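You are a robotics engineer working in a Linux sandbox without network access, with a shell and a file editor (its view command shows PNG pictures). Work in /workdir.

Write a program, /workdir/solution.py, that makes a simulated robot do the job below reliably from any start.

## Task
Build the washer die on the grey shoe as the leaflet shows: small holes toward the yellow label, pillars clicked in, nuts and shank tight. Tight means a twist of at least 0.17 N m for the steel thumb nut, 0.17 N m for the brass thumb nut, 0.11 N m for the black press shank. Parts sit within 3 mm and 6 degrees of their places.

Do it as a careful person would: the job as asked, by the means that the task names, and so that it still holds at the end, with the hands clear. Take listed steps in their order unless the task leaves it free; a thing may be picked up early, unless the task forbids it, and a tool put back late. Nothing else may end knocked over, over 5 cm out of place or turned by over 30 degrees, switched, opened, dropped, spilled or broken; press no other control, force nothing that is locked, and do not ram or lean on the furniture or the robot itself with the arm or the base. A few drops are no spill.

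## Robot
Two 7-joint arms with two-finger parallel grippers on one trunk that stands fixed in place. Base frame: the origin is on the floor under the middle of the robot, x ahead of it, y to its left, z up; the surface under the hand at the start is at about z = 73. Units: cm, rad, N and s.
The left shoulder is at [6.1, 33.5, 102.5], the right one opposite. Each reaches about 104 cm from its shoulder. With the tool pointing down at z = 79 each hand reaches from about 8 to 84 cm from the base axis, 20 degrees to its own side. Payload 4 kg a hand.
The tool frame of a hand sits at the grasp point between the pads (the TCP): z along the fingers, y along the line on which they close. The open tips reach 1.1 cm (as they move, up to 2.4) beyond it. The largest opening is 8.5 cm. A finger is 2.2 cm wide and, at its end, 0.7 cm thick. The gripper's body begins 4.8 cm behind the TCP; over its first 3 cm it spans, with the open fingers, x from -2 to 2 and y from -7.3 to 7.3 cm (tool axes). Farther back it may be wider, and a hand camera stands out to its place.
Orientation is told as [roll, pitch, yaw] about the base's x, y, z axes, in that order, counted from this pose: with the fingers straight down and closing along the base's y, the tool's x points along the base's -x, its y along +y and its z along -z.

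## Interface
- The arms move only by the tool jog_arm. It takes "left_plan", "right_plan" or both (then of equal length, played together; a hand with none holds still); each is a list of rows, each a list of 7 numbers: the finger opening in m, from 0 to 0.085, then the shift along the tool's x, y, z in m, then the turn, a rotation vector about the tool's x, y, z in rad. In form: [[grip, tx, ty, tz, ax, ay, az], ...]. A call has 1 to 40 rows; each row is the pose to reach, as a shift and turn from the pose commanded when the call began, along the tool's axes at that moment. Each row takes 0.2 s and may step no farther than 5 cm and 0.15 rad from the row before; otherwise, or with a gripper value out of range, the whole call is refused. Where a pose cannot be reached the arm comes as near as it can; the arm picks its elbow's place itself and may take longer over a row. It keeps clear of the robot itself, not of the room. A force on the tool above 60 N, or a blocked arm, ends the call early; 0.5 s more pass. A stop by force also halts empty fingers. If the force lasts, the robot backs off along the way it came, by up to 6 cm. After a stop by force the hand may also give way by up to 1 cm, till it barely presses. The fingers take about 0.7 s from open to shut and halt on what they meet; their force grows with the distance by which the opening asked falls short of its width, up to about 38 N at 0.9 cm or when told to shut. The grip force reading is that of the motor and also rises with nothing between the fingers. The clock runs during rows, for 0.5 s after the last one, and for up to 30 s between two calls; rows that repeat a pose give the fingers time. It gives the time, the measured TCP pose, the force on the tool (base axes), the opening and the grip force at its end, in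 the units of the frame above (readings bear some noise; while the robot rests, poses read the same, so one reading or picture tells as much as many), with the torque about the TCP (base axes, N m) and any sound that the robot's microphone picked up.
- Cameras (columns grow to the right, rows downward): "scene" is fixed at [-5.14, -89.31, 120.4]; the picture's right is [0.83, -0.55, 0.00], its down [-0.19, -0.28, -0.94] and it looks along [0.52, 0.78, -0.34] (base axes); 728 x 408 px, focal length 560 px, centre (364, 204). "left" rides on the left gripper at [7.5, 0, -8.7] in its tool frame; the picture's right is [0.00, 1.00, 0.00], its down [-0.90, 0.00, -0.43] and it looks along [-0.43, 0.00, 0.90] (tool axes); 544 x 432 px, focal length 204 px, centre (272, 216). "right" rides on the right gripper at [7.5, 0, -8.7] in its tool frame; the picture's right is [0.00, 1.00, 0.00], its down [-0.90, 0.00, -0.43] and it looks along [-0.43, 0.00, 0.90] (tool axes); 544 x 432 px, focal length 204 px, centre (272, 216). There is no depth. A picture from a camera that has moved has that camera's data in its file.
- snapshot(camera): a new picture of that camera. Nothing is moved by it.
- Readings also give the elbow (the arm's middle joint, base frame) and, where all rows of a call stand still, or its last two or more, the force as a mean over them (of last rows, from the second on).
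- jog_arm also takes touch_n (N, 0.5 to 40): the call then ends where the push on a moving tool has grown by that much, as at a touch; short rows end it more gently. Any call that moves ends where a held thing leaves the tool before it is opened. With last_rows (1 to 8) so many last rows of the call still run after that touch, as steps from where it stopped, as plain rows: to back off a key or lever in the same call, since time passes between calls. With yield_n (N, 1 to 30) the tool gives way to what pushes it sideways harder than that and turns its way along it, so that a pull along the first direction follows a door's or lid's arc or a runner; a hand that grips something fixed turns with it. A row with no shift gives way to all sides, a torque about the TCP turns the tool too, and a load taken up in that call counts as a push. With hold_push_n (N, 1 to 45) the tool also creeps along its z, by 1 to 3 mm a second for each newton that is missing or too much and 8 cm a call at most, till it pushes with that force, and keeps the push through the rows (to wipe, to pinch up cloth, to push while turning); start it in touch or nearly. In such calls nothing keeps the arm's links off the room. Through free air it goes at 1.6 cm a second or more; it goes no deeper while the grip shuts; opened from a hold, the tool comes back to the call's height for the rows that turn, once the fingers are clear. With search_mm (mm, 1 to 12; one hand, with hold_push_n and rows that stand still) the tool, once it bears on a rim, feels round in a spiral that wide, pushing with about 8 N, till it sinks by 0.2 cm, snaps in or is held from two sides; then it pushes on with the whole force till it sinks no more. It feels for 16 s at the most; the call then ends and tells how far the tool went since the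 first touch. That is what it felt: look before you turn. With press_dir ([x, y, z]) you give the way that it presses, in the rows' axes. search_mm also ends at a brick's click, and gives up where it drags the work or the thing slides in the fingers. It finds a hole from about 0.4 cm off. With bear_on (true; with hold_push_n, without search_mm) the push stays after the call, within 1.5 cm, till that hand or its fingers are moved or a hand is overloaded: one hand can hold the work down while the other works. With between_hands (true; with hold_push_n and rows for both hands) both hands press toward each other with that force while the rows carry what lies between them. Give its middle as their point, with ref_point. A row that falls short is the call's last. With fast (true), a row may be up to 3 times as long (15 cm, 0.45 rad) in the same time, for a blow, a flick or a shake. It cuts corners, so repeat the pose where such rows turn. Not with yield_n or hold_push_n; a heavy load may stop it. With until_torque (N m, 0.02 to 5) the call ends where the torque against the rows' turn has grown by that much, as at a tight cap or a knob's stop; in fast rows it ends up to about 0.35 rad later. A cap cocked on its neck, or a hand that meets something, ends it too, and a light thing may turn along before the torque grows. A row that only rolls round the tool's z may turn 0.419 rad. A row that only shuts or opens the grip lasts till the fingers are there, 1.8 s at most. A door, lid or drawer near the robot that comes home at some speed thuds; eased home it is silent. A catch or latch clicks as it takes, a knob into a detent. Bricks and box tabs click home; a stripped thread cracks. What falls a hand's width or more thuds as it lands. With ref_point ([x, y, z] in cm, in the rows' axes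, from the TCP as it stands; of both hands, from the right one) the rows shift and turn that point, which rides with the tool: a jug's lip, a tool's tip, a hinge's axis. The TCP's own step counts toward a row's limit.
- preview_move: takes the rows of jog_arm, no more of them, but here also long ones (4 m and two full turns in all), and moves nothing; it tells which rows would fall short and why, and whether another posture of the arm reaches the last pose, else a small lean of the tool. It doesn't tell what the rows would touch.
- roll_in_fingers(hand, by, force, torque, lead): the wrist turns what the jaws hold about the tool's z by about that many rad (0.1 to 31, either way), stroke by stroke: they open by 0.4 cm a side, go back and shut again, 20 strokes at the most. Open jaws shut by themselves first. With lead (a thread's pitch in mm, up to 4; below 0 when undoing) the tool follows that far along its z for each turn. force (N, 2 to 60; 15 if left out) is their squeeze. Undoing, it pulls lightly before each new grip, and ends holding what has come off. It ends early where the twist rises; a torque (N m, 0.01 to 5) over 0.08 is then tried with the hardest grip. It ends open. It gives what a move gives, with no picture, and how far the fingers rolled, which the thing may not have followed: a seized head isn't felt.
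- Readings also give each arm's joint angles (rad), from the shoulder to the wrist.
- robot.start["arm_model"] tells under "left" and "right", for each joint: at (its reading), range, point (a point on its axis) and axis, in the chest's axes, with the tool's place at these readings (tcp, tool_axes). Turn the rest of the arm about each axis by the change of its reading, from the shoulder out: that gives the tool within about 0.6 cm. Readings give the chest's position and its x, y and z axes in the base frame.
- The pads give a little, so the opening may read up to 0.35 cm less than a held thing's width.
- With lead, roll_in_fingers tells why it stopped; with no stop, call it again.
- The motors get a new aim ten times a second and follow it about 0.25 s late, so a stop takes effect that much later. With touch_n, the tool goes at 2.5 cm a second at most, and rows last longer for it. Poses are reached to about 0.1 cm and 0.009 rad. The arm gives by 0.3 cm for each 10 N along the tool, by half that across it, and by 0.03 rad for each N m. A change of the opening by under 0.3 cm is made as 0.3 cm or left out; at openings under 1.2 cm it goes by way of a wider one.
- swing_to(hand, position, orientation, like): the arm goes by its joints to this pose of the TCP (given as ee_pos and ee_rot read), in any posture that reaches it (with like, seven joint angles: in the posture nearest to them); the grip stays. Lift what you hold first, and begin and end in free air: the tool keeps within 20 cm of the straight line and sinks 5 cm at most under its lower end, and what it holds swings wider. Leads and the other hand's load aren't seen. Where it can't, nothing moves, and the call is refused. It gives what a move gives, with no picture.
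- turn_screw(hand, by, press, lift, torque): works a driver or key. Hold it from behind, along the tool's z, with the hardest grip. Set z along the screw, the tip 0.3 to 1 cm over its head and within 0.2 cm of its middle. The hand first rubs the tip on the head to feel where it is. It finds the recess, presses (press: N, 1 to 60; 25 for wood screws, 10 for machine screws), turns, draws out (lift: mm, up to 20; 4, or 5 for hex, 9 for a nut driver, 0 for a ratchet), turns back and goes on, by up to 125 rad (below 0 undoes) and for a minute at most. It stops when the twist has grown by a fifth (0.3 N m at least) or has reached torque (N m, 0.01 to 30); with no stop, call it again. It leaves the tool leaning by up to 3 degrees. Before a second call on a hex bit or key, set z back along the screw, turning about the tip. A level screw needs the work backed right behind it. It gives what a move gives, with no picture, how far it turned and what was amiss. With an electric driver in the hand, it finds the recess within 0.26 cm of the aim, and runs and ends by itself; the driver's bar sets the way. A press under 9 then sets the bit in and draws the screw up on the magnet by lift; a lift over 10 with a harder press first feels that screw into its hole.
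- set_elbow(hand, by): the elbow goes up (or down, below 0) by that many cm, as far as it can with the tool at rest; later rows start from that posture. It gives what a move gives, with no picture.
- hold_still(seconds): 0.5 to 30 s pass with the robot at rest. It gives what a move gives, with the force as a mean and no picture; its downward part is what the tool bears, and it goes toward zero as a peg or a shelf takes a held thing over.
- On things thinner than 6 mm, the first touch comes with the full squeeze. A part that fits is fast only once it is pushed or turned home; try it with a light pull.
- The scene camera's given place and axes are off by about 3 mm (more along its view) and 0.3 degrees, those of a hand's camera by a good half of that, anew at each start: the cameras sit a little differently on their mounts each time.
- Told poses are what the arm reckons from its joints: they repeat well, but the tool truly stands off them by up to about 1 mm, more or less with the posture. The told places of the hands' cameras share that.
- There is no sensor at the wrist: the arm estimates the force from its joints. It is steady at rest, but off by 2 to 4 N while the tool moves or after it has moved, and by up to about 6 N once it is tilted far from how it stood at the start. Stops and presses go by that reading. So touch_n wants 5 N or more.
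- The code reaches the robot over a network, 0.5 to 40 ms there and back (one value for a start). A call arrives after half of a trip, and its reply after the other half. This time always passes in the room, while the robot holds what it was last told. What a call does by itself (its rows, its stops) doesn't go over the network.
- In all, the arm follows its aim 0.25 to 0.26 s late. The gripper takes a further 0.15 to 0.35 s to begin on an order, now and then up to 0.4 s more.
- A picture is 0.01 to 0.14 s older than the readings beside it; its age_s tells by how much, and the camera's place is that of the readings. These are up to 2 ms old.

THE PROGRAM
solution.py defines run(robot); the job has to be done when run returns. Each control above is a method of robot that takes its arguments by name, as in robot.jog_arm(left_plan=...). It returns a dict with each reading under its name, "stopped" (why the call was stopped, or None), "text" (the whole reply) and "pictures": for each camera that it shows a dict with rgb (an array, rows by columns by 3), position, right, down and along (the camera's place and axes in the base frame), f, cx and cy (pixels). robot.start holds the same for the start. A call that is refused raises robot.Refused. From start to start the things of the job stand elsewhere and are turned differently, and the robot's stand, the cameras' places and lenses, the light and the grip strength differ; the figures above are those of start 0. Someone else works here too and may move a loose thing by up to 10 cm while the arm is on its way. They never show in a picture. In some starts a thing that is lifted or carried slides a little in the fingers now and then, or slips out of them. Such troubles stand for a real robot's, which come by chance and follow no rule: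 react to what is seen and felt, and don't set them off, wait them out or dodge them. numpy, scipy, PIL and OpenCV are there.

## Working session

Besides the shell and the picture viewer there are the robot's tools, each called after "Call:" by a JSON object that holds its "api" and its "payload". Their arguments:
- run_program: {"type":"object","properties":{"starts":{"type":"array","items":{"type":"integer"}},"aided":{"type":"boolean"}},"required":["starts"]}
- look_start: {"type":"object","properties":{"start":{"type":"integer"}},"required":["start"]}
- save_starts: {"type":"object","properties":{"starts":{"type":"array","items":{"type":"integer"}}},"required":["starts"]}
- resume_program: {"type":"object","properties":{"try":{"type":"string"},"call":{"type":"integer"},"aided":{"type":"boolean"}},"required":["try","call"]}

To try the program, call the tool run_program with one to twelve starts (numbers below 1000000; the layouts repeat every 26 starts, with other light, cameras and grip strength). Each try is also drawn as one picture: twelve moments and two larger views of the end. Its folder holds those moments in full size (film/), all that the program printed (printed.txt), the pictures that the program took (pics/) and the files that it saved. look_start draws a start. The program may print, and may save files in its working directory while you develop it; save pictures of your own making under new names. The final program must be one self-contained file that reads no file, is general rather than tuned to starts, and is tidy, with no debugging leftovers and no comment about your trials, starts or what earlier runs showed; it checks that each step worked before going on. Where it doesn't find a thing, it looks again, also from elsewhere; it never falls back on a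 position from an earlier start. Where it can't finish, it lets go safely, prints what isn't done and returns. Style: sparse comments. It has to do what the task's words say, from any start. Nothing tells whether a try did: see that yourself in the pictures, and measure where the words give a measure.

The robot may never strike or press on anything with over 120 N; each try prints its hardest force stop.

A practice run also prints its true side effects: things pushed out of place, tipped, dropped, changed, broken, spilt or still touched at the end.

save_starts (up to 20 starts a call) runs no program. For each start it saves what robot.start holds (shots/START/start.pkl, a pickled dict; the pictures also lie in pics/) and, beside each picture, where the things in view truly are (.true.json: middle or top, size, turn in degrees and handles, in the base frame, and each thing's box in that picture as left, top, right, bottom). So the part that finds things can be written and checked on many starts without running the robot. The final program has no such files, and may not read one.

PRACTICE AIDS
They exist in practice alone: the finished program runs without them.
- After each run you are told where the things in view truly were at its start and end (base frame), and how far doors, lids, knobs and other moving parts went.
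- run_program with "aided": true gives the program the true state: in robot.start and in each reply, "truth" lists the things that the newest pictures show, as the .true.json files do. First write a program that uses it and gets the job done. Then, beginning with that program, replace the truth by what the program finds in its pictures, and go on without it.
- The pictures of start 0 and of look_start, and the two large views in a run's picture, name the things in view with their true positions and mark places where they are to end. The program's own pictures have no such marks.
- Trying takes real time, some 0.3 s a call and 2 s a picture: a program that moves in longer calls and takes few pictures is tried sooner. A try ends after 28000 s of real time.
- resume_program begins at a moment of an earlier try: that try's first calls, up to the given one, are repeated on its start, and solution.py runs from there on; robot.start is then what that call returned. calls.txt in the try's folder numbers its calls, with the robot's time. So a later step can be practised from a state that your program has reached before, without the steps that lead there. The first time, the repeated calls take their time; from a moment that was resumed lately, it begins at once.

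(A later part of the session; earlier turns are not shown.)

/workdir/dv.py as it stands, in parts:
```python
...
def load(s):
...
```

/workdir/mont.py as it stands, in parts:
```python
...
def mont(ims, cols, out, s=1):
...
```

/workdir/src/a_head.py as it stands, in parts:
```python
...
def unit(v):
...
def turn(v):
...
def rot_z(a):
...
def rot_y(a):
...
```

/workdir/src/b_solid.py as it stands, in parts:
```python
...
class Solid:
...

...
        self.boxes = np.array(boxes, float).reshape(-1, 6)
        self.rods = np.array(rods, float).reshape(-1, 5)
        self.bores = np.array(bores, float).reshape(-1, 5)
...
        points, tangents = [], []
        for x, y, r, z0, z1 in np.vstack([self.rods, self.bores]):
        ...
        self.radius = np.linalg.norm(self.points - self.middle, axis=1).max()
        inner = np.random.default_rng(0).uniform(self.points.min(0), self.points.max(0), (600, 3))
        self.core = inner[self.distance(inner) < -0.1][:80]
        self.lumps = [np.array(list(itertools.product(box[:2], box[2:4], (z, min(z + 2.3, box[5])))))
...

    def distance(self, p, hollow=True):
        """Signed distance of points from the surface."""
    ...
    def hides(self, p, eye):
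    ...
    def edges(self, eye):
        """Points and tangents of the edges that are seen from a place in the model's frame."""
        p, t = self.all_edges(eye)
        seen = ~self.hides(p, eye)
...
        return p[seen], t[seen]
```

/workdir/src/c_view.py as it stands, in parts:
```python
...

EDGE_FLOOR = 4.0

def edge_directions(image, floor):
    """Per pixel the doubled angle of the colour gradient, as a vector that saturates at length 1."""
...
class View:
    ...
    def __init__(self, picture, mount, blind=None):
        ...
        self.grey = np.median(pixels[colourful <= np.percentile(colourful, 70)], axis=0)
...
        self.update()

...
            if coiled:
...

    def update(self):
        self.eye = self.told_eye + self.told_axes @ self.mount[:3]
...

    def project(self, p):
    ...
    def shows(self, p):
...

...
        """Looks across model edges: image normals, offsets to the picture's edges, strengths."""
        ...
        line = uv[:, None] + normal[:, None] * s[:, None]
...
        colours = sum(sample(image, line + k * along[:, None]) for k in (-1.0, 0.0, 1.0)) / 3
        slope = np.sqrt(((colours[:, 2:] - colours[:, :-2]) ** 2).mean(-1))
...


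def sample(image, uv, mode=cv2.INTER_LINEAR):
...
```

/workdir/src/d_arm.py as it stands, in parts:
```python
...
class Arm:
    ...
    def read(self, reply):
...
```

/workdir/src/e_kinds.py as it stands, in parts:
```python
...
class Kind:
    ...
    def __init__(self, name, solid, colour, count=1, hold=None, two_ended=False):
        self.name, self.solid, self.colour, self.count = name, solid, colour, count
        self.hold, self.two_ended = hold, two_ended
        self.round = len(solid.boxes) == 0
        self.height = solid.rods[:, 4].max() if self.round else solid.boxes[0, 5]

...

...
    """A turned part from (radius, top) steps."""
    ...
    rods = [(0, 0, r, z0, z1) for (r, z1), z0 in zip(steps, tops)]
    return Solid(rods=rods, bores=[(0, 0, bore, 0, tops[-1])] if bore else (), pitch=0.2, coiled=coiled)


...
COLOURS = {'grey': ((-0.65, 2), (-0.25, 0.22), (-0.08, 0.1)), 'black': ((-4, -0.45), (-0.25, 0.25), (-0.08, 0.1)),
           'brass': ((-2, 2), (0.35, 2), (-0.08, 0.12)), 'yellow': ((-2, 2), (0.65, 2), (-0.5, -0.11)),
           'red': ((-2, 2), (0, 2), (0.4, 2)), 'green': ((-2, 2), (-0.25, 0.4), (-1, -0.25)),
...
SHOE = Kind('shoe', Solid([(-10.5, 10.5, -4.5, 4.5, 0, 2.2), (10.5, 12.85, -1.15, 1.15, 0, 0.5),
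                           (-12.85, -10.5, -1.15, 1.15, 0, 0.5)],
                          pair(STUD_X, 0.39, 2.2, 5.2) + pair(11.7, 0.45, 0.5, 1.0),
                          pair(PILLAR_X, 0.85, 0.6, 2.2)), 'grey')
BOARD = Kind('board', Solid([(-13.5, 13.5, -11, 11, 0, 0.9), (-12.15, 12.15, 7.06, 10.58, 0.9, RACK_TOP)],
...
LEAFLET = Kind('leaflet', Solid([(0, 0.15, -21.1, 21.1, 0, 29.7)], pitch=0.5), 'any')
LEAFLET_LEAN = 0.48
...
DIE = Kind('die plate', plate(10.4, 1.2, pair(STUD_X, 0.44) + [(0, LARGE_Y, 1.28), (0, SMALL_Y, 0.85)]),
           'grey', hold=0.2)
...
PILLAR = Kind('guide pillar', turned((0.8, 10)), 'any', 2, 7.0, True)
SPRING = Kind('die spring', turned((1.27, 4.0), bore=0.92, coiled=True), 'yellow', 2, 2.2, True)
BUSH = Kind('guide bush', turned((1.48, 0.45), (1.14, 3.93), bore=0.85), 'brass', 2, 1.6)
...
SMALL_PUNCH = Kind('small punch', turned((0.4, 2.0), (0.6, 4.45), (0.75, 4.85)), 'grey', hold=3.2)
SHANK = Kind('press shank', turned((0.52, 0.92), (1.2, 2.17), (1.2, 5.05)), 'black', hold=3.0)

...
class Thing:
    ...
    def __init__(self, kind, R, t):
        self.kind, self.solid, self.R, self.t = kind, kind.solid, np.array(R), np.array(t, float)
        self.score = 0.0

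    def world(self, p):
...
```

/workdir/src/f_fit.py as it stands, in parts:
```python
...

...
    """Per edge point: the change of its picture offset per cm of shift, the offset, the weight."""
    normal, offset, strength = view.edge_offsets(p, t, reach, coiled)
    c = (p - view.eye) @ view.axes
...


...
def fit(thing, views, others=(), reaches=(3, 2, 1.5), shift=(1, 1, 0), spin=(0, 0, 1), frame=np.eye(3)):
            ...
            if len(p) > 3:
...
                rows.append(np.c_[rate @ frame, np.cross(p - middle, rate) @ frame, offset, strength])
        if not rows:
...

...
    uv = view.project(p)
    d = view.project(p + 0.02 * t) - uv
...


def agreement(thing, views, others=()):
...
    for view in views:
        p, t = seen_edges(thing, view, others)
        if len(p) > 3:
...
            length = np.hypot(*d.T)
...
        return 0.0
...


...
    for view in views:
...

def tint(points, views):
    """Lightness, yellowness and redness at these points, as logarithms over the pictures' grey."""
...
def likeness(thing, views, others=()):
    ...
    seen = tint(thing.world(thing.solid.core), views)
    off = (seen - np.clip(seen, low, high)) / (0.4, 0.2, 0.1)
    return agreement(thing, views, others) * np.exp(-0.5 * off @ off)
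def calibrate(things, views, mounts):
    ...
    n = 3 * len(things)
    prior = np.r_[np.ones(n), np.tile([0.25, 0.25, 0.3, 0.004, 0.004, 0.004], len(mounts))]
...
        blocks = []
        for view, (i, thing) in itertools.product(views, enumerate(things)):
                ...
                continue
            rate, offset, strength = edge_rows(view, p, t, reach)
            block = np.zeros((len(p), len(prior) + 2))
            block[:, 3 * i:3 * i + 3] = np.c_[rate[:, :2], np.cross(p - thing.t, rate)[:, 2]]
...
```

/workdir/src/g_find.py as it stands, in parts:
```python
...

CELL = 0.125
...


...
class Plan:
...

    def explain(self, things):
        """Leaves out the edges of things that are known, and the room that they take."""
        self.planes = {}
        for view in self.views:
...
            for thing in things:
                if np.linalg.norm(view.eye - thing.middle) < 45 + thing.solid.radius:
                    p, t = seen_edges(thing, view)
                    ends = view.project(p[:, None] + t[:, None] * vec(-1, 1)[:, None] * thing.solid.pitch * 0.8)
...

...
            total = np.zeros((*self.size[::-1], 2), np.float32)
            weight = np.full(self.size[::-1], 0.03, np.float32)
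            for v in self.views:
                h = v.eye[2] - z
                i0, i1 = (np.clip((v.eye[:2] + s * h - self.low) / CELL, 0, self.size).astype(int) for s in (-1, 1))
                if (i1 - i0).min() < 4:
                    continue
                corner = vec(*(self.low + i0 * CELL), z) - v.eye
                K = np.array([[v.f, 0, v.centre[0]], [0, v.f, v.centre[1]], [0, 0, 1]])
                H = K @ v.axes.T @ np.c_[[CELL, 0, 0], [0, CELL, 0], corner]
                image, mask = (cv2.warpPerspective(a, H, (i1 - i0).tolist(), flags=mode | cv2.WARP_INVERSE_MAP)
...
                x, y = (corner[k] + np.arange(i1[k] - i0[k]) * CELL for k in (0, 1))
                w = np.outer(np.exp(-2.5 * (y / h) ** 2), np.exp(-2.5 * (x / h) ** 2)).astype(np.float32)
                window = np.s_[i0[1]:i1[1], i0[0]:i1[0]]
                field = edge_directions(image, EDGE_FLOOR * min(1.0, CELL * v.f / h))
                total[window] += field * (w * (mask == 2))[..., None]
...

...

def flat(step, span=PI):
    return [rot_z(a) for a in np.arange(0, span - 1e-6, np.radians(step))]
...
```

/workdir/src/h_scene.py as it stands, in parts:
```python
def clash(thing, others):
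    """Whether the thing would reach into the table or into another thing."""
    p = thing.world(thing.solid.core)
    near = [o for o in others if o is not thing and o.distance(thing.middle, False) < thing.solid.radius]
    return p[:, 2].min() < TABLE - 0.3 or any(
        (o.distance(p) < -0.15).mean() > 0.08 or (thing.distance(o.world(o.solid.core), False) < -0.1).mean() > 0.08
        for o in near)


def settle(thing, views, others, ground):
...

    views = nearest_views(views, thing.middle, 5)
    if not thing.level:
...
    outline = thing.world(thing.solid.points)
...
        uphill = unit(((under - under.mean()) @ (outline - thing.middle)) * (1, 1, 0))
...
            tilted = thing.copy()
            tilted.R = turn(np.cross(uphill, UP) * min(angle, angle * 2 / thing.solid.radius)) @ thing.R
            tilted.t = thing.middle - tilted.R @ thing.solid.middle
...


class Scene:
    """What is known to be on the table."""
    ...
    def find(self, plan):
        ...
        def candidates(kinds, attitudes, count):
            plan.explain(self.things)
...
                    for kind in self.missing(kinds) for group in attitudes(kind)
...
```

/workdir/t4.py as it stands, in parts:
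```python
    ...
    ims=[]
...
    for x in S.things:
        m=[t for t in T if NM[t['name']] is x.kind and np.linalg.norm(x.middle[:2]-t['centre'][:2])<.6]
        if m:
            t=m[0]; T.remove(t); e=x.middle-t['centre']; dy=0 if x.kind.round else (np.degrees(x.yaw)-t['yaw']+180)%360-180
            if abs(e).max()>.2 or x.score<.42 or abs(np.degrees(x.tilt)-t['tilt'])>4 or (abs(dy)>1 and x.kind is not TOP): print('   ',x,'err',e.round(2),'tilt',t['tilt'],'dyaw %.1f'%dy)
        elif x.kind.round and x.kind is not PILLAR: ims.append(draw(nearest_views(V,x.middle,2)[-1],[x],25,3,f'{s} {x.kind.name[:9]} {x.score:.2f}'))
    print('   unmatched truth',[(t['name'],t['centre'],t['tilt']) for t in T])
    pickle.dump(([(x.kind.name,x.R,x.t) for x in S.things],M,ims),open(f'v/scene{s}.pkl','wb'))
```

View /workdir/v/a.png

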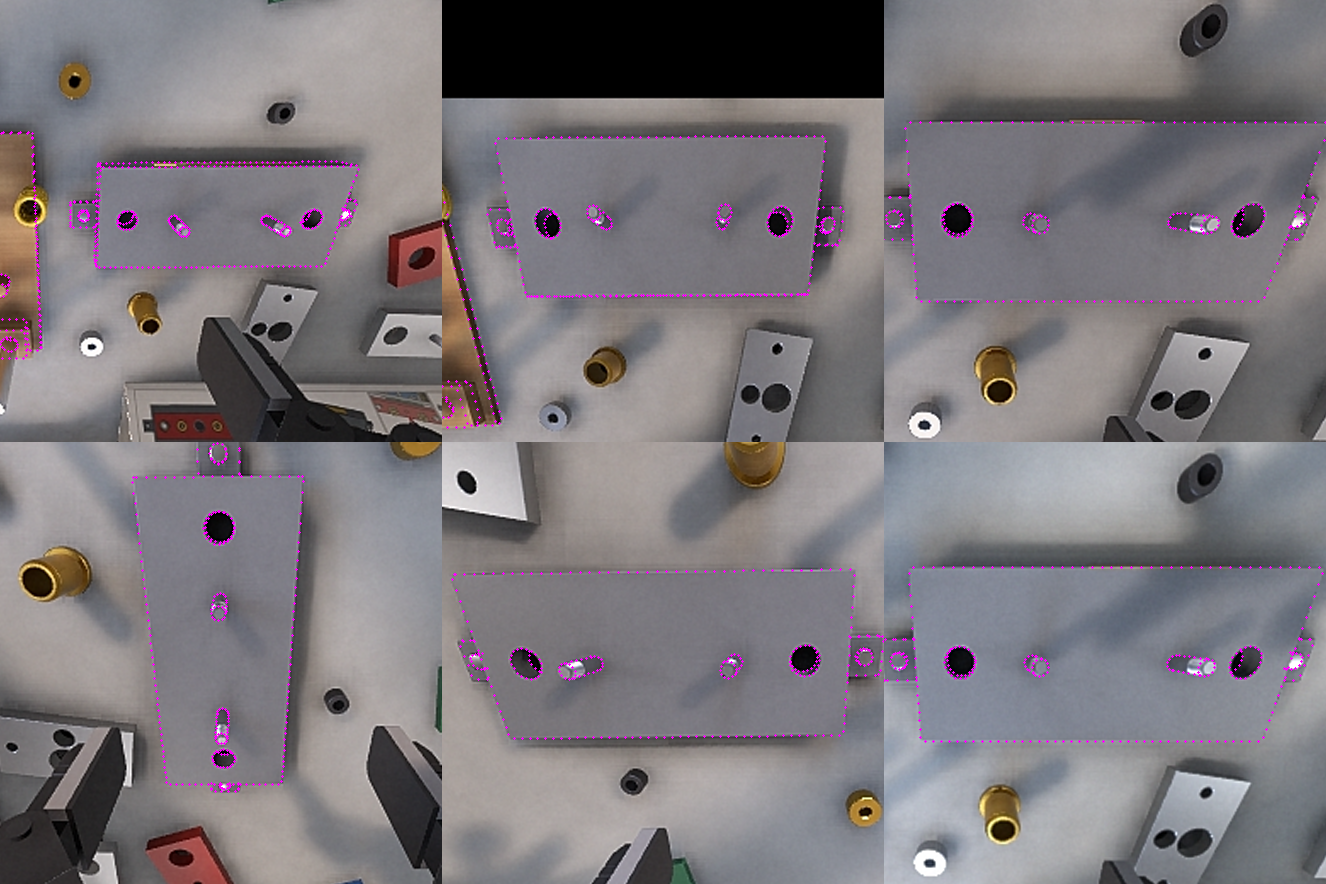

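```bash
cd /workdir
python3 - <<'EOF'
p='src/c_view.py'; s=open(p).read()
a=s.index("        self._field = None\n        self.update()"); b=s.index("    def update(self):")
s=s[:a]+'''        self.known = np.zeros_like(self.usable)
        self.layers = {}
        self.update()

    def layer(self, coiled=False):
        """The picture and its edge directions; for coils, its yellowness with the gaps closed."""
        if coiled not in self.layers:
            image = self.image
            if coiled:
                g, b = (self.image[..., k] / self.grey[k] for k in (1, 2))
                yellow = cv2.morphologyEx(200 * (g - b) / (g + b + 0.2), cv2.MORPH_CLOSE,
                                          cv2.getStructuringElement(cv2.MORPH_ELLIPSE, (7, 7)))
                image = cv2.merge([cv2.GaussianBlur(yellow, (0, 0), 1)] * 3)
            self.layers[coiled] = image, edge_directions(image, EDGE_FLOOR)
        return self.layers[coiled]

'''+s[b:]
s=s.replace("def edge_offsets(self, p, t, reach):","def edge_offsets(self, p, t, reach, coiled=False):")
s=s.replace("colours = sum(sample(self.image, line","image = self.layer(coiled)[0]\n        colours = sum(sample(image, line")
open(p,'w').write(s)

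p='src/b_solid.py'; s=open(p).read()
s=s.replace('''    def __init__(self, boxes=(), rods=(), bores=(), pitch=0.25):
''','''    def __init__(self, boxes=(), rods=(), bores=(), pitch=0.25, coiled=False):
''').replace("        self.pitch = pitch\n","        self.pitch, self.coiled = pitch, coiled\n")
s=s.replace('''        seen = ~self.hides(p, eye)
''','''        seen = ~self.hides(p, eye)
        if self.coiled:
            line = p[:, None] + unit(eye - p)[:, None] * vec(-2, -1, -0.4, 0.4, 1, 2)[:, None]
            seen = self.distance(line, False).min(1) > -0.05
''')
open(p,'w').write(s)

p='src/e_kinds.py'; s=open(p).read()
s=s.replace("def turned(*steps, bore=0):","def turned(*steps, bore=0, coiled=False):").replace("if bore else (), pitch=0.2)","if bore else (), pitch=0.2, coiled=coiled)")
s=s.replace("turned(*[(1.27, z) for z in (0.8, 1.6, 2.4, 3.2, 3.9)], bore=0.92), 'yellow', 2, 1.4, True)","turned((1.27, 4.0), bore=0.92, coiled=True), 'yellow', 2, 2.2, True)")
s=s.replace("turned((0.5, 0.9), (1.2, 2.25), (1.2, 5.2))","turned((0.52, 0.92), (1.2, 2.17), (1.2, 5.05))")
s=s.replace("LEAFLET_LEAN = 0.48\n","""LEAFLET_LEAN = 0.48
LEAFLET.solid.lumps.append(np.array(list(itertools.product((13, 19.5), (-21.1, 21.1), (0, 24)))) @ rot_y(LEAFLET_LEAN))
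""")
open(p,'w').write(s)

p='src/f_fit.py'; s=open(p).read()
s=s.replace("def edge_rows(view, p, t, reach):","def edge_rows(view, p, t, reach, coiled=False):").replace("view.edge_offsets(p, t, reach)","view.edge_offsets(p, t, reach, coiled)")
s=s.replace("""                rate, offset, strength = edge_rows(view, p, t, reach)
                rows.append""","""                rate, offset, strength = edge_rows(view, p, t, reach, thing.solid.coiled)
                rows.append""")
a=s.index('def agreement('); b=s.index('def tint(')
s=s[:a]+'''def edge_match(view, p, t, coiled=False):
    """Per point: its place in the picture, its direction there, and from -1 to 1 how an edge runs along."""
    uv = view.project(p)
    d = view.project(p + 0.02 * t) - uv
    x, y = unit(d).T
    field = sample(view.layer(coiled)[1], uv)
    return uv, d, field[:, 0] * (y * y - x * x) - field[:, 1] * 2 * x * y


def agreement(thing, views, others=()):
    """From 0 to 1: how much of the thing's outline, on all its sides, lies on the pictures' edges."""
    total, count = np.zeros(4), np.zeros(4)
    heading = np.arctan2(thing.R[1, 2], thing.R[0, 2]) if thing.kind.round and thing.tilt % PI > 1 else thing.yaw
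    for view in views:
        p, t = seen_edges(thing, view, others)
        if len(p) > 3:
            uv, d, match = edge_match(view, p, t, thing.solid.coiled)
            known = sample(view.known, uv, cv2.INTER_NEAREST)
            x, y, _ = (np.cross(t, unit(p - view.eye)) @ rot_z(heading)).T
            out = (p - thing.middle) @ rot_z(heading)
            side = np.where(abs(x) > abs(y), out[:, 0] > 0, 2 + (out[:, 1] > 0))
            length = np.hypot(*d.T)
            total += np.bincount(side, match * length * (1 - known), 4)
            count += np.bincount(side, length * (1 - 0.7 * known), 4)
    if not count.any():
        return 0.0
    mean = total.sum() / count.sum()
    spare = 0.05 * count.sum()
    return 0.6 * mean + 0.4 * ((total + spare * mean) / (count + spare)).min()


def ribbing(thing, views):
    """How much the side of a round part is ribbed like a spring."""
    a, z = (g.ravel() for g in np.meshgrid(np.arange(24) * PI / 12, np.linspace(1.0, 3.2, 12)))
    out, along = np.c_[np.cos(a), np.sin(a), 0 * a], np.c_[-np.sin(a), np.cos(a), 0 * a]
    p, seen = thing.world(1.15 * out + z[:, None] * UP), [np.zeros(5)]
    for view in views:
        facing = (unit(view.eye - p) * (out @ thing.R.T)).sum(1) > 0.4
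        facing &= view.shows(p)
        if facing.any():
            seen.append(edge_match(view, p[facing], along[facing] @ thing.R.T)[2])
    return np.concatenate(seen).mean()


'''+s[b:]
s=s.replace("    for reach in (3, 2.5, 2, 1.5):\n        blocks","    for reach in (8, 8, 6, 5, 4, 3, 2.5, 2, 1.5):\n        blocks")
s=s.replace("[0.2, 0.2, 0.25, 0.004, 0.004, 0.004]","[0.25, 0.25, 0.3, 0.004, 0.004, 0.004]")
open(p,'w').write(s)

p='src/g_find.py'; s=open(p).read()
a=s.index("    def explain(self"); b=s.index("def flat(")
s=s[:a]+'''    def explain(self, things):
        """Leaves out the edges of things that are known, and the room that they take."""
        self.planes = {}
        for view in self.views:
            view.known[:] = 0
            for thing in things:
                if np.linalg.norm(view.eye - thing.middle) < 45 + thing.solid.radius:
                    p, t = seen_edges(thing, view)
                    ends = view.project(p[:, None] + t[:, None] * vec(-1, 1)[:, None] * thing.solid.pitch * 0.8)
                    cv2.polylines(view.known, list(np.round(ends).astype(np.int32)), False, 1, 2)
        self.relief = Relief(things)
        self.ground = self.relief.at(self.places)

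    def plane(self, level, coiled):
        """The edge directions on the plane that many steps over the table."""
        if (level, coiled) not in self.planes:
            z = TABLE + 0.35 + level * PLANE_STEP
            total = np.zeros((*self.size[::-1], 2), np.float32)
            weight = np.full(self.size[::-1], 0.03, np.float32)
            for v in self.views:
                h = v.eye[2] - z
                i0, i1 = (np.clip((v.eye[:2] + s * h - self.low) / CELL, 0, self.size).astype(int) for s in (-1, 1))
                if (i1 - i0).min() < 4:
                    continue
                corner = vec(*(self.low + i0 * CELL), z) - v.eye
                K = np.array([[v.f, 0, v.centre[0]], [0, v.f, v.centre[1]], [0, 0, 1]])
                H = K @ v.axes.T @ np.c_[[CELL, 0, 0], [0, CELL, 0], corner]
                image, mask = (cv2.warpPerspective(a, H, (i1 - i0).tolist(), flags=mode | cv2.WARP_INVERSE_MAP)
                               for a, mode in ((v.layer(coiled)[0], cv2.INTER_LINEAR),
                                               (v.usable * (2 - v.known), cv2.INTER_NEAREST)))
                x, y = (corner[k] + np.arange(i1[k] - i0[k]) * CELL for k in (0, 1))
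                w = np.outer(np.exp(-2.5 * (y / h) ** 2), np.exp(-2.5 * (x / h) ** 2)).astype(np.float32)
                window = np.s_[i0[1]:i1[1], i0[0]:i1[0]]
                field = edge_directions(image, EDGE_FLOOR * min(1.0, CELL * v.f / h))
                total[window] += field * (w * (mask == 2))[..., None]
                weight[window] += w * mask * np.float32(0.5)
            self.planes[level, coiled] = total / weight[..., None]
        return self.planes[level, coiled]

    def field(self, height, coiled):
        """The edge directions at a height over whatever is known to lie there."""
        levels = np.round((self.ground + height - TABLE - 0.35) / PLANE_STEP).astype(int)
        low = self.ground < TABLE + 2.8
        field = np.zeros((*levels.shape, 2), np.float32)
        for level in np.unique(levels[low]):
            here = low & (levels == level)
            field[here] = self.plane(level, coiled)[here]
        return field

    def matches(self, kind, attitudes, count):
        """The best places for a kind's outline as seen from above."""
        solid, up = kind.solid, attitudes[0][2]
        scale = 1 if solid.radius < 2 or len(attitudes) == 1 else 2
        cell = CELL * scale
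        half = int(solid.radius / cell) + 3
        heights = (solid.points - solid.middle) @ up
        level = heights.max() * abs(up[2]) if kind.round else heights.min() + kind.height * (kind is not LEAFLET)
        field = self.field(level - heights.min(), solid.coiled)
        field = cv2.split(cv2.resize(field, None, fx=1 / scale, fy=1 / scale, interpolation=cv2.INTER_AREA))
        points, tangents = solid.edges(solid.middle + 500 * up)
        near = np.abs((points - solid.middle) @ up - level) < (0.7 if abs(up[2]) < 0.5 else 0.25)
        best = np.zeros(field[0].shape, np.float32)
        which = np.zeros(best.shape, int)
        for n, R in enumerate(attitudes):
            p, t = (points[near] - solid.middle) @ R.T, tangents[near] @ R.T
            weights = np.c_[t[:, 1] ** 2 - t[:, 0] ** 2, -2 * t[:, 0] * t[:, 1]] / (t[:, :2] ** 2).sum()
            kernel = np.zeros((2 * half + 1, 2 * half + 1, 2), np.float32)
            i = np.round(p[:, :2] / cell).astype(int) + half
            np.add.at(kernel, (i[:, 1], i[:, 0]), weights)
            kernel = cv2.split(cv2.GaussianBlur(kernel, (0, 0), 0.5))
            score = sum(cv2.filter2D(f, -1, k, borderType=cv2.BORDER_CONSTANT) for f, k in zip(field, kernel))
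            which[score > best] = n
            best = np.maximum(best, score)
        ground = self.ground[::scale, ::scale]
        best[ground > TABLE + 2.8] = 0
        peaks = np.argwhere((best == ndimage.maximum_filter(best, int(2.0 / cell))) & (best > 0.08))
        found = []
        for j, i in sorted(peaks, key=lambda k: -best[k[0], k[1]])[:count]:
            R = attitudes[which[j, i]]
            middle = vec(*(self.low + (vec(i, j) + (scale - 1) / 4) * cell), ground[j, i] - heights.min())
            found.append(Thing(kind, R, middle - R @ solid.middle))
        return found


'''+s[b:]
s=s.replace("CELL = 0.125\n","CELL = 0.125\nPLANE_STEP = 0.9\n")
open(p,'w').write(s)

p='src/h_scene.py'; s=open(p).read()
a=s.index("def clash("); b=s.index("class Scene")
s=s[:a]+'''def clash(thing, others):
    """Whether the thing would reach into the table or into another thing."""
    p = thing.world(thing.solid.core)
    near = [o for o in others if o is not thing and o.distance(thing.middle, False) < thing.solid.radius]
    return p[:, 2].min() < TABLE - 0.3 or any(
        (o.distance(p) < -0.15).mean() > 0.08 or (thing.distance(o.world(o.solid.core), False) < -0.1).mean() > 0.08
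        for o in near)


def settle(thing, views, others, ground):
    """The best fit near this pose: level on what is under it, or else tilted over an edge."""
    def rate(trial, penalty, *freedom):
        fit(trial, views, others, (4, 3, 2, 1.5), *freedom)
        trial.score = 0 if clash(trial, others) else likeness(trial, views, others) - penalty
        return trial

    views = nearest_views(views, thing.middle, 5)
    if not thing.level:
        return rate(thing, 0 if thing.kind in (SHANK, SPRING) else 0.1, (1, 1, 0.2), (0.1, 0.1, 0.5))
    outline = thing.world(thing.solid.points)
    foot, under = outline[:, 2].min(), ground.at(outline, 0.25)
    low, high = under.min(), under[under < foot + 1.5].max(initial=foot)
    trials = [rate(thing.copy(), 0 if thing.tilt < 1 else 0.1)]
    if high - low > 0.3:
        other = thing.copy()
        other.t[2] += (high if high - foot > foot - low else low) - foot
        trials.append(rate(other, 0.03 if thing.tilt < 1 else 0.13))
        uphill = unit(((under - under.mean()) @ (outline - thing.middle)) * (1, 1, 0))
        for angle in (0.3, 0.7) if thing.kind.height < 2 else ():
            tilted = thing.copy()
            tilted.R = turn(np.cross(uphill, UP) * min(angle, angle * 2 / thing.solid.radius)) @ thing.R
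            tilted.t = thing.middle - tilted.R @ thing.solid.middle
            tilted.t[2] += low - tilted.world(thing.solid.points)[:, 2].min()
            if not rate(tilted, 0.05, (1, 1, 0.3), (0.2, 0.2, 0.2)).level:
                trials.append(tilted)
    return max(trials, key=lambda t: t.score)


'''+s[b:]
s=s.replace("""            ground = Relief(self.things)
            return [settle(thing, plan.views, self.things, ground)""","""            return [settle(thing, plan.views, self.things, plan.relief)""")
s=s.replace("        log('label', yellow)  #DBG\n","")
open(p,'w').write(s)

p='t4.py'; s=open(p).read()
s=s.replace("    ims=[]\n","    ims=[]\n    print('   ribs',[(x.kind.name[-4:],round(float(ribbing(x,nearest_views(V,x.middle,8))),2),tint(x.world(x.solid.core),nearest_views(V,x.middle,5)).round(2).tolist()) for x in S.things if x.kind in (SPRING,BUSH)])\n")
s=s.replace("x.score<.5","x.score<.42")
open(p,'w').write(s)
EOF
export OMP_NUM_THREADS=1 OPENBLAS_NUM_THREADS=1; (python3 t4.py 0 1 2 3 4 5 6 > v/o1.txt 2>&1 & python3 t4.py 7 8 9 10 11 12 > v/o2.txt 2>&1; wait); cat v/o1.txt v/o2.txt | cut -c1-230
```

```text
<string>:6: RuntimeWarning: Mean of empty slice.
numpy/_core/_methods.py:144: RuntimeWarning: invalid value encountered in scalar divide
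  ret = ret.dtype.type(ret / rcount)
START 0
      rival <small die ring [ 65.63 -41.02  74.5 ] tilt 0 yaw 0.0 s 0.52>
True missing [] [47.3s]
   ribs [('ring', 0.2, [0.23, 1.04, -0.24]), ('bush', -0.02, [-0.71, 0.68, -0.01]), ('bush', 0.09, [-0.78, 0.75, -0.02]), ('ring', 0.31, [-0.19, 0.97, -0.17])]
   unmatched truth []
START 1
      rival <small die ring [ 56.81 -24.53  74.5 ] tilt 0 yaw 0.0 s 0.48>
True missing [] [40.5s]
   ribs [('ring', 0.14, [-0.41, 1.18, -0.23]), ('bush', 0.03, [-0.62, 0.78, -0.03]), ('bush', -0.07, [-0.78, 1.07, -0.07]), ('ring', 0.5, [-0.36, 1.04, -0.21])]
    <die spring [55.58 -7.51 75.  ] tilt 0 yaw -0.0 s 0.80> err [-0.02 -0.41 -0.9 ] tilt 0 dyaw 0.0
   unmatched truth []
START 2
True missing ['guide pillar'] [46.2s]
   ribs [('ring', 0.0, [-0.13, 0.94, -0.23]), ('bush', 0.02, [-0.7, 0.81, -0.02]), ('bush', -0.09, [-0.66, 0.95, -0.05]), ('ring', 0.28, [-0.26, 1.13, -0.2])]
    <die spring [69.46  5.59 75.  ] tilt 0 yaw 0.0 s 0.60> err [ 0.26 -0.01  0.  ] tilt 0 dyaw 0.0
   unmatched truth [('guide pillar', [70.2, -6.9, 78.9], 0)]
START 3
      rival <small die ring [ 76.47 -46.97  73.6 ] tilt 0 yaw 0.0 s 0.46>
True missing [] [41.0s]
   ribs [('ring', 0.08, [-0.44, 0.75, -0.16]), ('ring', 0.29, [-0.44, 1.1, -0.16]), ('bush', 0.07, [-0.63, 0.73, -0.02]), ('bush', -0.06, [-0.7, 0.79, -0.04])]
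   unmatched truth []
START 4
      rival <small die ring [ 78.85 -17.04  73.6 ] tilt 0 yaw 0.0 s 0.45>
True missing [] [43.0s]
   ribs [('ring', -0.09, [0.0, 0.87, -0.17]), ('bush', 0.08, [-0.67, 0.7, -0.03]), ('bush', -0.05, [-0.62, 0.89, -0.04]), ('ring', 0.42, [-0.56, 0.92, -0.1])]
   unmatched truth []
START 5
True missing ['small punch', 'press shank'] [50.2s]
   ribs [('bush', 0.01, [-0.73, 0.81, -0.05]), ('ring', -0.21, [-0.28, 0.61, -0.09]), ('bush', 0.03, [-0.4, 0.6, -0.04]), ('ring', 0.45, [-0.28, 0.67, -0.1])]
    <die spring [ 46.31 -18.04  73.97] tilt 93 yaw -175.1 s 0.69> err [-0.09 -0.04 -0.23] tilt 90 dyaw 0.0
   unmatched truth [('small round punch', [53.3, -11.7, 76.3], 0)]
START 6
      rival <small punch [ 52.85 -17.98  75.42] tilt 0 yaw 0.0 s 0.36>
True missing [] [55.0s]
   ribs [('ring', 0.07, [-0.25, 1.01, -0.16]), ('bush', 0.02, [-0.58, 0.77, -0.03]), ('ring', 0.06, [-0.23, 0.86, -0.17]), ('bush', 0.13, [-0.85, 1.19, -0.02])]
    <guide pillar [ 69.91 -24.98  78.9 ] tilt 0 yaw -1.7 s 0.38> err [-0.09  0.02 -0.  ] tilt 0 dyaw 0.0
    <large punch [ 63.9  -13.61  75.42] tilt 0 yaw -0.0 s 0.40> err [-0.1  -0.01  0.02] tilt 0 dyaw 0.0
    <small punch [ 69.96 -17.66  75.42] tilt 0 yaw 0.0 s 0.37> err [-0.04 -0.16  0.02] tilt 0 dyaw 0.0
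   unmatched truth []
<string>:6: RuntimeWarning: Mean of empty slice.
numpy/_core/_methods.py:144: RuntimeWarning: invalid value encountered in scalar divide
  ret = ret.dtype.type(ret / rcount)
START 7
      rival <small punch [51.74  3.44 75.42] tilt 0 yaw 0.0 s 0.35>
True missing [] [45.9s]
   ribs [('ring', 0.19, [-0.38, 0.92, -0.13]), ('bush', 0.01, [-0.62, 0.84, -0.03]), ('bush', -0.03, [-0.58, 0.78, -0.04]), ('ring', 0.23, [-0.29, 1.03, -0.18])]
    <small punch [ 39.84 -22.81  75.43] tilt 0 yaw 0.0 s 0.41> err [ 0.04 -0.01  0.03] tilt 0 dyaw 0.0
   unmatched truth []
START 8
      rival <guide bush [72.03 -5.44 74.96] tilt 0 yaw -0.0 s 0.53>
      rival <small die ring [ 95.61 -34.07  73.6 ] tilt 0 yaw -0.0 s 0.51>
      rival <brass thumb nut [ 67.34 -48.24  73.7 ] tilt 0 yaw -0.0 s 0.31>
True missing [] [42.4s]
   ribs [('bush', -0.0, [-0.49, 0.59, -0.01]), ('ring', 0.25, [-0.47, 0.92, -0.13]), ('bush', -0.11, [-0.53, 0.57, -0.0]), ('ring', 0.34, [-0.77, 0.88, -0.11])]
    <die spring [ 73.77 -12.83  75.  ] tilt 0 yaw -0.0 s 0.62> err [ 0.27 -0.23  0.  ] tilt 0 dyaw 0.0
    <die spring [71.69 -5.45 75.  ] tilt 0 yaw -0.0 s 0.42> err [-0.41  0.05 -0.  ] tilt 0 dyaw 0.0
   unmatched truth []
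START 9
      rival <small die ring [66.3  -2.43 73.6 ] tilt 0 yaw -0.0 s 0.42>
True missing ['press shank'] [40.1s]
   ribs [('bush', 0.0, [-0.68, 0.72, -0.03]), ('ring', 0.03, [-0.39, 1.08, -0.17]), ('bush', -0.02, [-0.36, 0.63, -0.04]), ('ring', 0.3, [-0.55, 0.96, -0.12])]
    <spacer plate [69.4 10.6 73.4] tilt 0 yaw 99.2 s 0.43> err [-0.  0.  0.] tilt 0 dyaw -179.8
    <die spring [65.81 -8.82 75.  ] tilt 0 yaw 0.0 s 0.54> err [ 0.21 -0.22 -0.  ] tilt 0 dyaw 0.0
   unmatched truth []
START 10
      rival <guide bush [70.45  1.45 74.97] tilt 0 yaw 0.0 s 0.46>
      rival <small die ring [ 62.96 -28.61  74.5 ] tilt 0 yaw -0.0 s 0.40>
      rival <small punch [56.51  6.62 75.42] tilt 0 yaw -0.0 s 0.35>
True missing ['press shank'] [46.3s]
   ribs [('bush', -0.05, [-0.63, 0.66, -0.04]), ('bush', -0.01, [-0.76, 0.7, -0.02]), ('ring', 0.21, [-0.71, 0.95, -0.13]), ('ring', 0.0, [-0.33, 1.14, -0.19])]
    <die spring [70.1   1.49 75.  ] tilt 0 yaw -0.0 s 0.43> err [-0.5  -0.01 -0.  ] tilt 0 dyaw 0.0
    <die spring [57.35 -4.6  75.  ] tilt 0 yaw -0.0 s 0.31> err [ 0.05 -0.3   0.7 ] tilt 90 dyaw 0.0
   unmatched truth [('small round punch', [56.5, 6.6, 75.4], 0)]
START 11
      rival <small die ring [ 82.48 -17.04  73.6 ] tilt 0 yaw 0.0 s 0.41>
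True missing [] [41.5s]
   ribs [('ring', 0.14, [-0.24, 0.94, -0.15]), ('bush', 0.07, [-0.56, 0.82, -0.05]), ('ring', 0.26, [-0.35, 1.01, -0.14]), ('bush', -0.04, [-0.55, 0.78, -0.07])]
    <guide pillar [ 69.96 -14.9   78.9 ] tilt 0 yaw -1.5 s 0.39> err [-0.04  0.1  -0.  ] tilt 0 dyaw 0.0
   unmatched truth []
START 12
      rival <small die ring [69.51 -6.96 73.6 ] tilt 0 yaw -0.0 s 0.46>
True missing [] [45.9s]
   ribs [('ring', -0.02, [-0.42, 0.86, -0.13]), ('ring', 0.23, [-0.19, 0.9, -0.16]), ('bush', -0.02, [-0.67, 0.81, -0.03]), ('bush', 0.02, [-0.72, 0.81, -0.04])]
    <small punch [46.33 -0.35 75.42] tilt 0 yaw -0.0 s 0.36> err [ 0.03 -0.05  0.02] tilt 0 dyaw 0.0
   unmatched truth []
```

```bash
cd /workdir && python3 - <<'EOF'
p='src/f_fit.py'; s=open(p).read()
a=s.index('def ribbing('); b=s.index('def tint(')
s=s[:a]+s[b:]
s=s.replace("/ (0.4, 0.2, 0.1)","/ (0.4, 0.2, 0.06)")
open(p,'w').write(s)
p='src/c_view.py'; s=open(p).read()
s=s.replace("EDGE_FLOOR = 4.0","EDGE_FLOOR = 2.8").replace("(g + b + 0.2)","(g + b + 0.6)")
open(p,'w').write(s)
p='src/e_kinds.py'; s=open(p).read()
s=s.replace("turned((1.27, 4.0), bore=0.92, coiled=True), 'yellow', 2, 2.2, True)","turned((1.27, 4.0), bore=0.92), 'yellow', 2, 2.2, True)\nSPRING.side_solid = turned((1.27, 4.0), bore=0.92, coiled=True)")
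s=s.replace("        self.hold, self.two_ended = hold, two_ended\n","        self.hold, self.two_ended, self.side_solid = hold, two_ended, solid\n")
s=s.replace("""        self.kind, self.solid, self.R, self.t = kind, kind.solid, np.array(R), np.array(t, float)
""","""        self.kind, self.R, self.t = kind, np.array(R), np.array(t, float)
        self.solid = kind.solid if abs(R[2, 2]) > 0.7 else kind.side_solid
""")
s=s.replace("(0.35, 2), (-0.08, 0.12)), 'yellow': ((-2, 2), (0.65, 2), (-0.5, -0.11))","(0.35, 2), (-0.06, 0.12)), 'yellow': ((-2, 2), (0.6, 2), (-0.5, -0.1))")
open(p,'w').write(s)
p='src/g_find.py'; s=open(p).read()
s=s.replace("solid, up = kind.solid, attitudes[0][2]","solid, up = Thing(kind, attitudes[0], UP).solid, attitudes[0][2]")
open(p,'w').write(s)
p='src/b_solid.py'; s=open(p).read()
s=s.replace("(600, 3))\n        self.core = inner[self.distance(inner) < -0.1][:80]","(600, 3))\n        self.core = inner[np.argsort(self.distance(inner) > -0.1, kind='stable')[:60]]")
open(p,'w').write(s)
p='t4.py'; s=open(p).read()
s='\n'.join(l for l in s.split('\n') if 'ribs' not in l)
s=s.replace("for x in S.things],M,ims)","for x in S.things],M,ims)")
open(p,'w').write(s)
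EOF
cat > t7.py <<'EOF'
from t1 import *
K={k.name:k for k in PLATES+ROUNDS+(SHOE,BOARD,LEAFLET)}
def scene(s,drop=()):
    L,M0,_=pickle.load(open(f'v/scene{s}.pkl','rb')); V,M=views(s)
    for m,m0 in zip(M,M0): m+=m0
    for v in V: v.update()
    S=Scene(); S.things=[Thing(K[n],R,t) for n,R,t in L if K[n] not in drop]; S.shoe,S.board=S.things[:2]
    return S,V
if __name__=='__main__':
  ims=[]
  for s,k in ((5,SHANK),(9,SHANK),(10,SHANK),(10,SPRING),(1,SPRING),(5,SPRING)):
    S,V=scene(s,[k]); P=Plan(V,(22,-64),(101,58)); P.explain(S.things)
    for i,c in enumerate(P.matches(k,lying(k),3)):
        c0=c.copy(); x=settle(c,V,S.things,P.relief); near=nearest_views(V,x.middle,5)
        print(s,c0,x,'agr %.2f'%agreement(x,near,S.things),tint(x.world(x.solid.core),near),clash(x,S.things))
        if i==0: ims+=[draw(v,[x],30,3) for v in near[:3]]
  mont(ims,9,'v/a.png')
EOF
python3 t7.py 2>&1 | cut -c1-220
```

```text
5 <press shank [ 79.06 -33.19  74.2 ] tilt 90 yaw 132.0 s 0.00> <press shank [ 79.05 -33.22  74.35] tilt 89 yaw 131.5 s 0.28> agr 0.28 [-0.89 -0.2  -0.  ] False
5 <press shank [ 78.06 -54.69  74.2 ] tilt 90 yaw -180.0 s 0.00> <press shank [ 78.32 -54.67  73.68] tilt 91 yaw 2.7 s 0.00> agr 0.02 [-1.4   0.01  0.02] True
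5 <press shank [ 68.06 -54.69  74.2 ] tilt 90 yaw -180.0 s 0.00> <press shank [ 68.12 -54.72  74.25] tilt 92 yaw -1.5 s 0.00> agr 0.00 [-1.73 -0.01  0.03] False
9 <press shank [ 78.31 -59.69  74.2 ] tilt 90 yaw 0.0 s 0.00> <press shank [ 78.54 -59.57  73.72] tilt 90 yaw -13.5 s 0.00> agr 0.04 [-1.15 -0.05  0.02] True
9 <press shank [ 72.56 -59.69  74.2 ] tilt 90 yaw -180.0 s 0.00> <press shank [ 72.43 -59.53  74.79] tilt 96 yaw -3.0 s -0.04> agr -0.04 [-1.3  -0.06  0.05] False
9 <press shank [ 74.31 -59.69  74.2 ] tilt 90 yaw -180.0 s 0.00> <press shank [ 74.37 -59.51  74.53] tilt 93 yaw -4.0 s -0.01> agr -0.01 [-1.11 -0.07  0.04] False
10 <press shank [ 71.81 -54.44  74.2 ] tilt 90 yaw -180.0 s 0.00> <press shank [ 71.96 -54.69  73.49] tilt 91 yaw -0.5 s 0.00> agr -0.00 [-1.68  0.09  0.03] True
10 <press shank [ 70.81 -54.44  74.2 ] tilt 90 yaw -180.0 s 0.00> <press shank [ 71.15 -54.69  73.49] tilt 90 yaw -177.9 s 0.00> agr 0.04 [-1.65  0.1   0.03] True
10 <press shank [ 74.81 -54.44  74.2 ] tilt 90 yaw 0.0 s 0.00> <press shank [ 75.12 -54.67  73.59] tilt 94 yaw 179.6 s 0.00> agr 0.03 [-1.28  0.12  0.02] True
10 <die spring [57.31 -4.44 74.27] tilt 90 yaw 96.0 s 0.00> <die spring [57.26 -4.6  73.65] tilt 90 yaw 81.0 s 0.00> agr 0.67 [-0.35  1.21 -0.22] True
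10 <die spring [54.81 -4.69 74.27] tilt 90 yaw 96.0 s 0.00> <die spring [54.83 -4.36 74.21] tilt 88 yaw 92.7 s 0.00> agr 0.15 [-0.1   0.01  0.  ] False
10 <die spring [71.06  1.56 74.27] tilt 90 yaw 0.0 s 0.00> <die spring [71.66  1.51 73.81] tilt 115 yaw 179.6 s 0.00> agr 0.68 [-0.76  1.05 -0.15] True
1 <die spring [ 60.81 -36.94  74.27] tilt 90 yaw 96.0 s 0.00> <die spring [ 60.84 -37.02  74.19] tilt 89 yaw 91.3 s 0.68> agr 0.68 [-0.36  1.05 -0.21] False
1 <die spring [ 58.31 -36.94  74.27] tilt 90 yaw 96.0 s 0.00> <die spring [ 58.34 -37.09  73.95] tilt 87 yaw 91.4 s 0.00> agr 0.12 [-0.1  -0.   -0.02] False
1 <die spring [ 63.31 -36.69  74.27] tilt 90 yaw 96.0 s 0.00> <die spring [ 63.27 -36.12  74.66] tilt 88 yaw 101.3 s 0.00> agr 0.09 [-0.19 -0.09 -0.04] False
5 <die spring [ 46.31 -17.94  74.27] tilt 90 yaw 12.0 s 0.00> <die spring [ 46.31 -18.04  74.  ] tilt 93 yaw -175.6 s 0.73> agr 0.72 [-0.28  0.7  -0.1 ] False
5 <die spring [ 46.06 -15.44  74.27] tilt 90 yaw 12.0 s 0.00> <die spring [ 46.03 -15.55  73.93] tilt 91 yaw -172.1 s 0.00> agr 0.09 [-0.09 -0.02  0.  ] False
5 <die spring [77.81 13.31 74.27] tilt 90 yaw 84.0 s 0.00> <die spring [78.37 13.35 74.58] tilt 91 yaw -104.5 s 0.00> agr 0.09 [-0.13  0.1   0.02] False
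```

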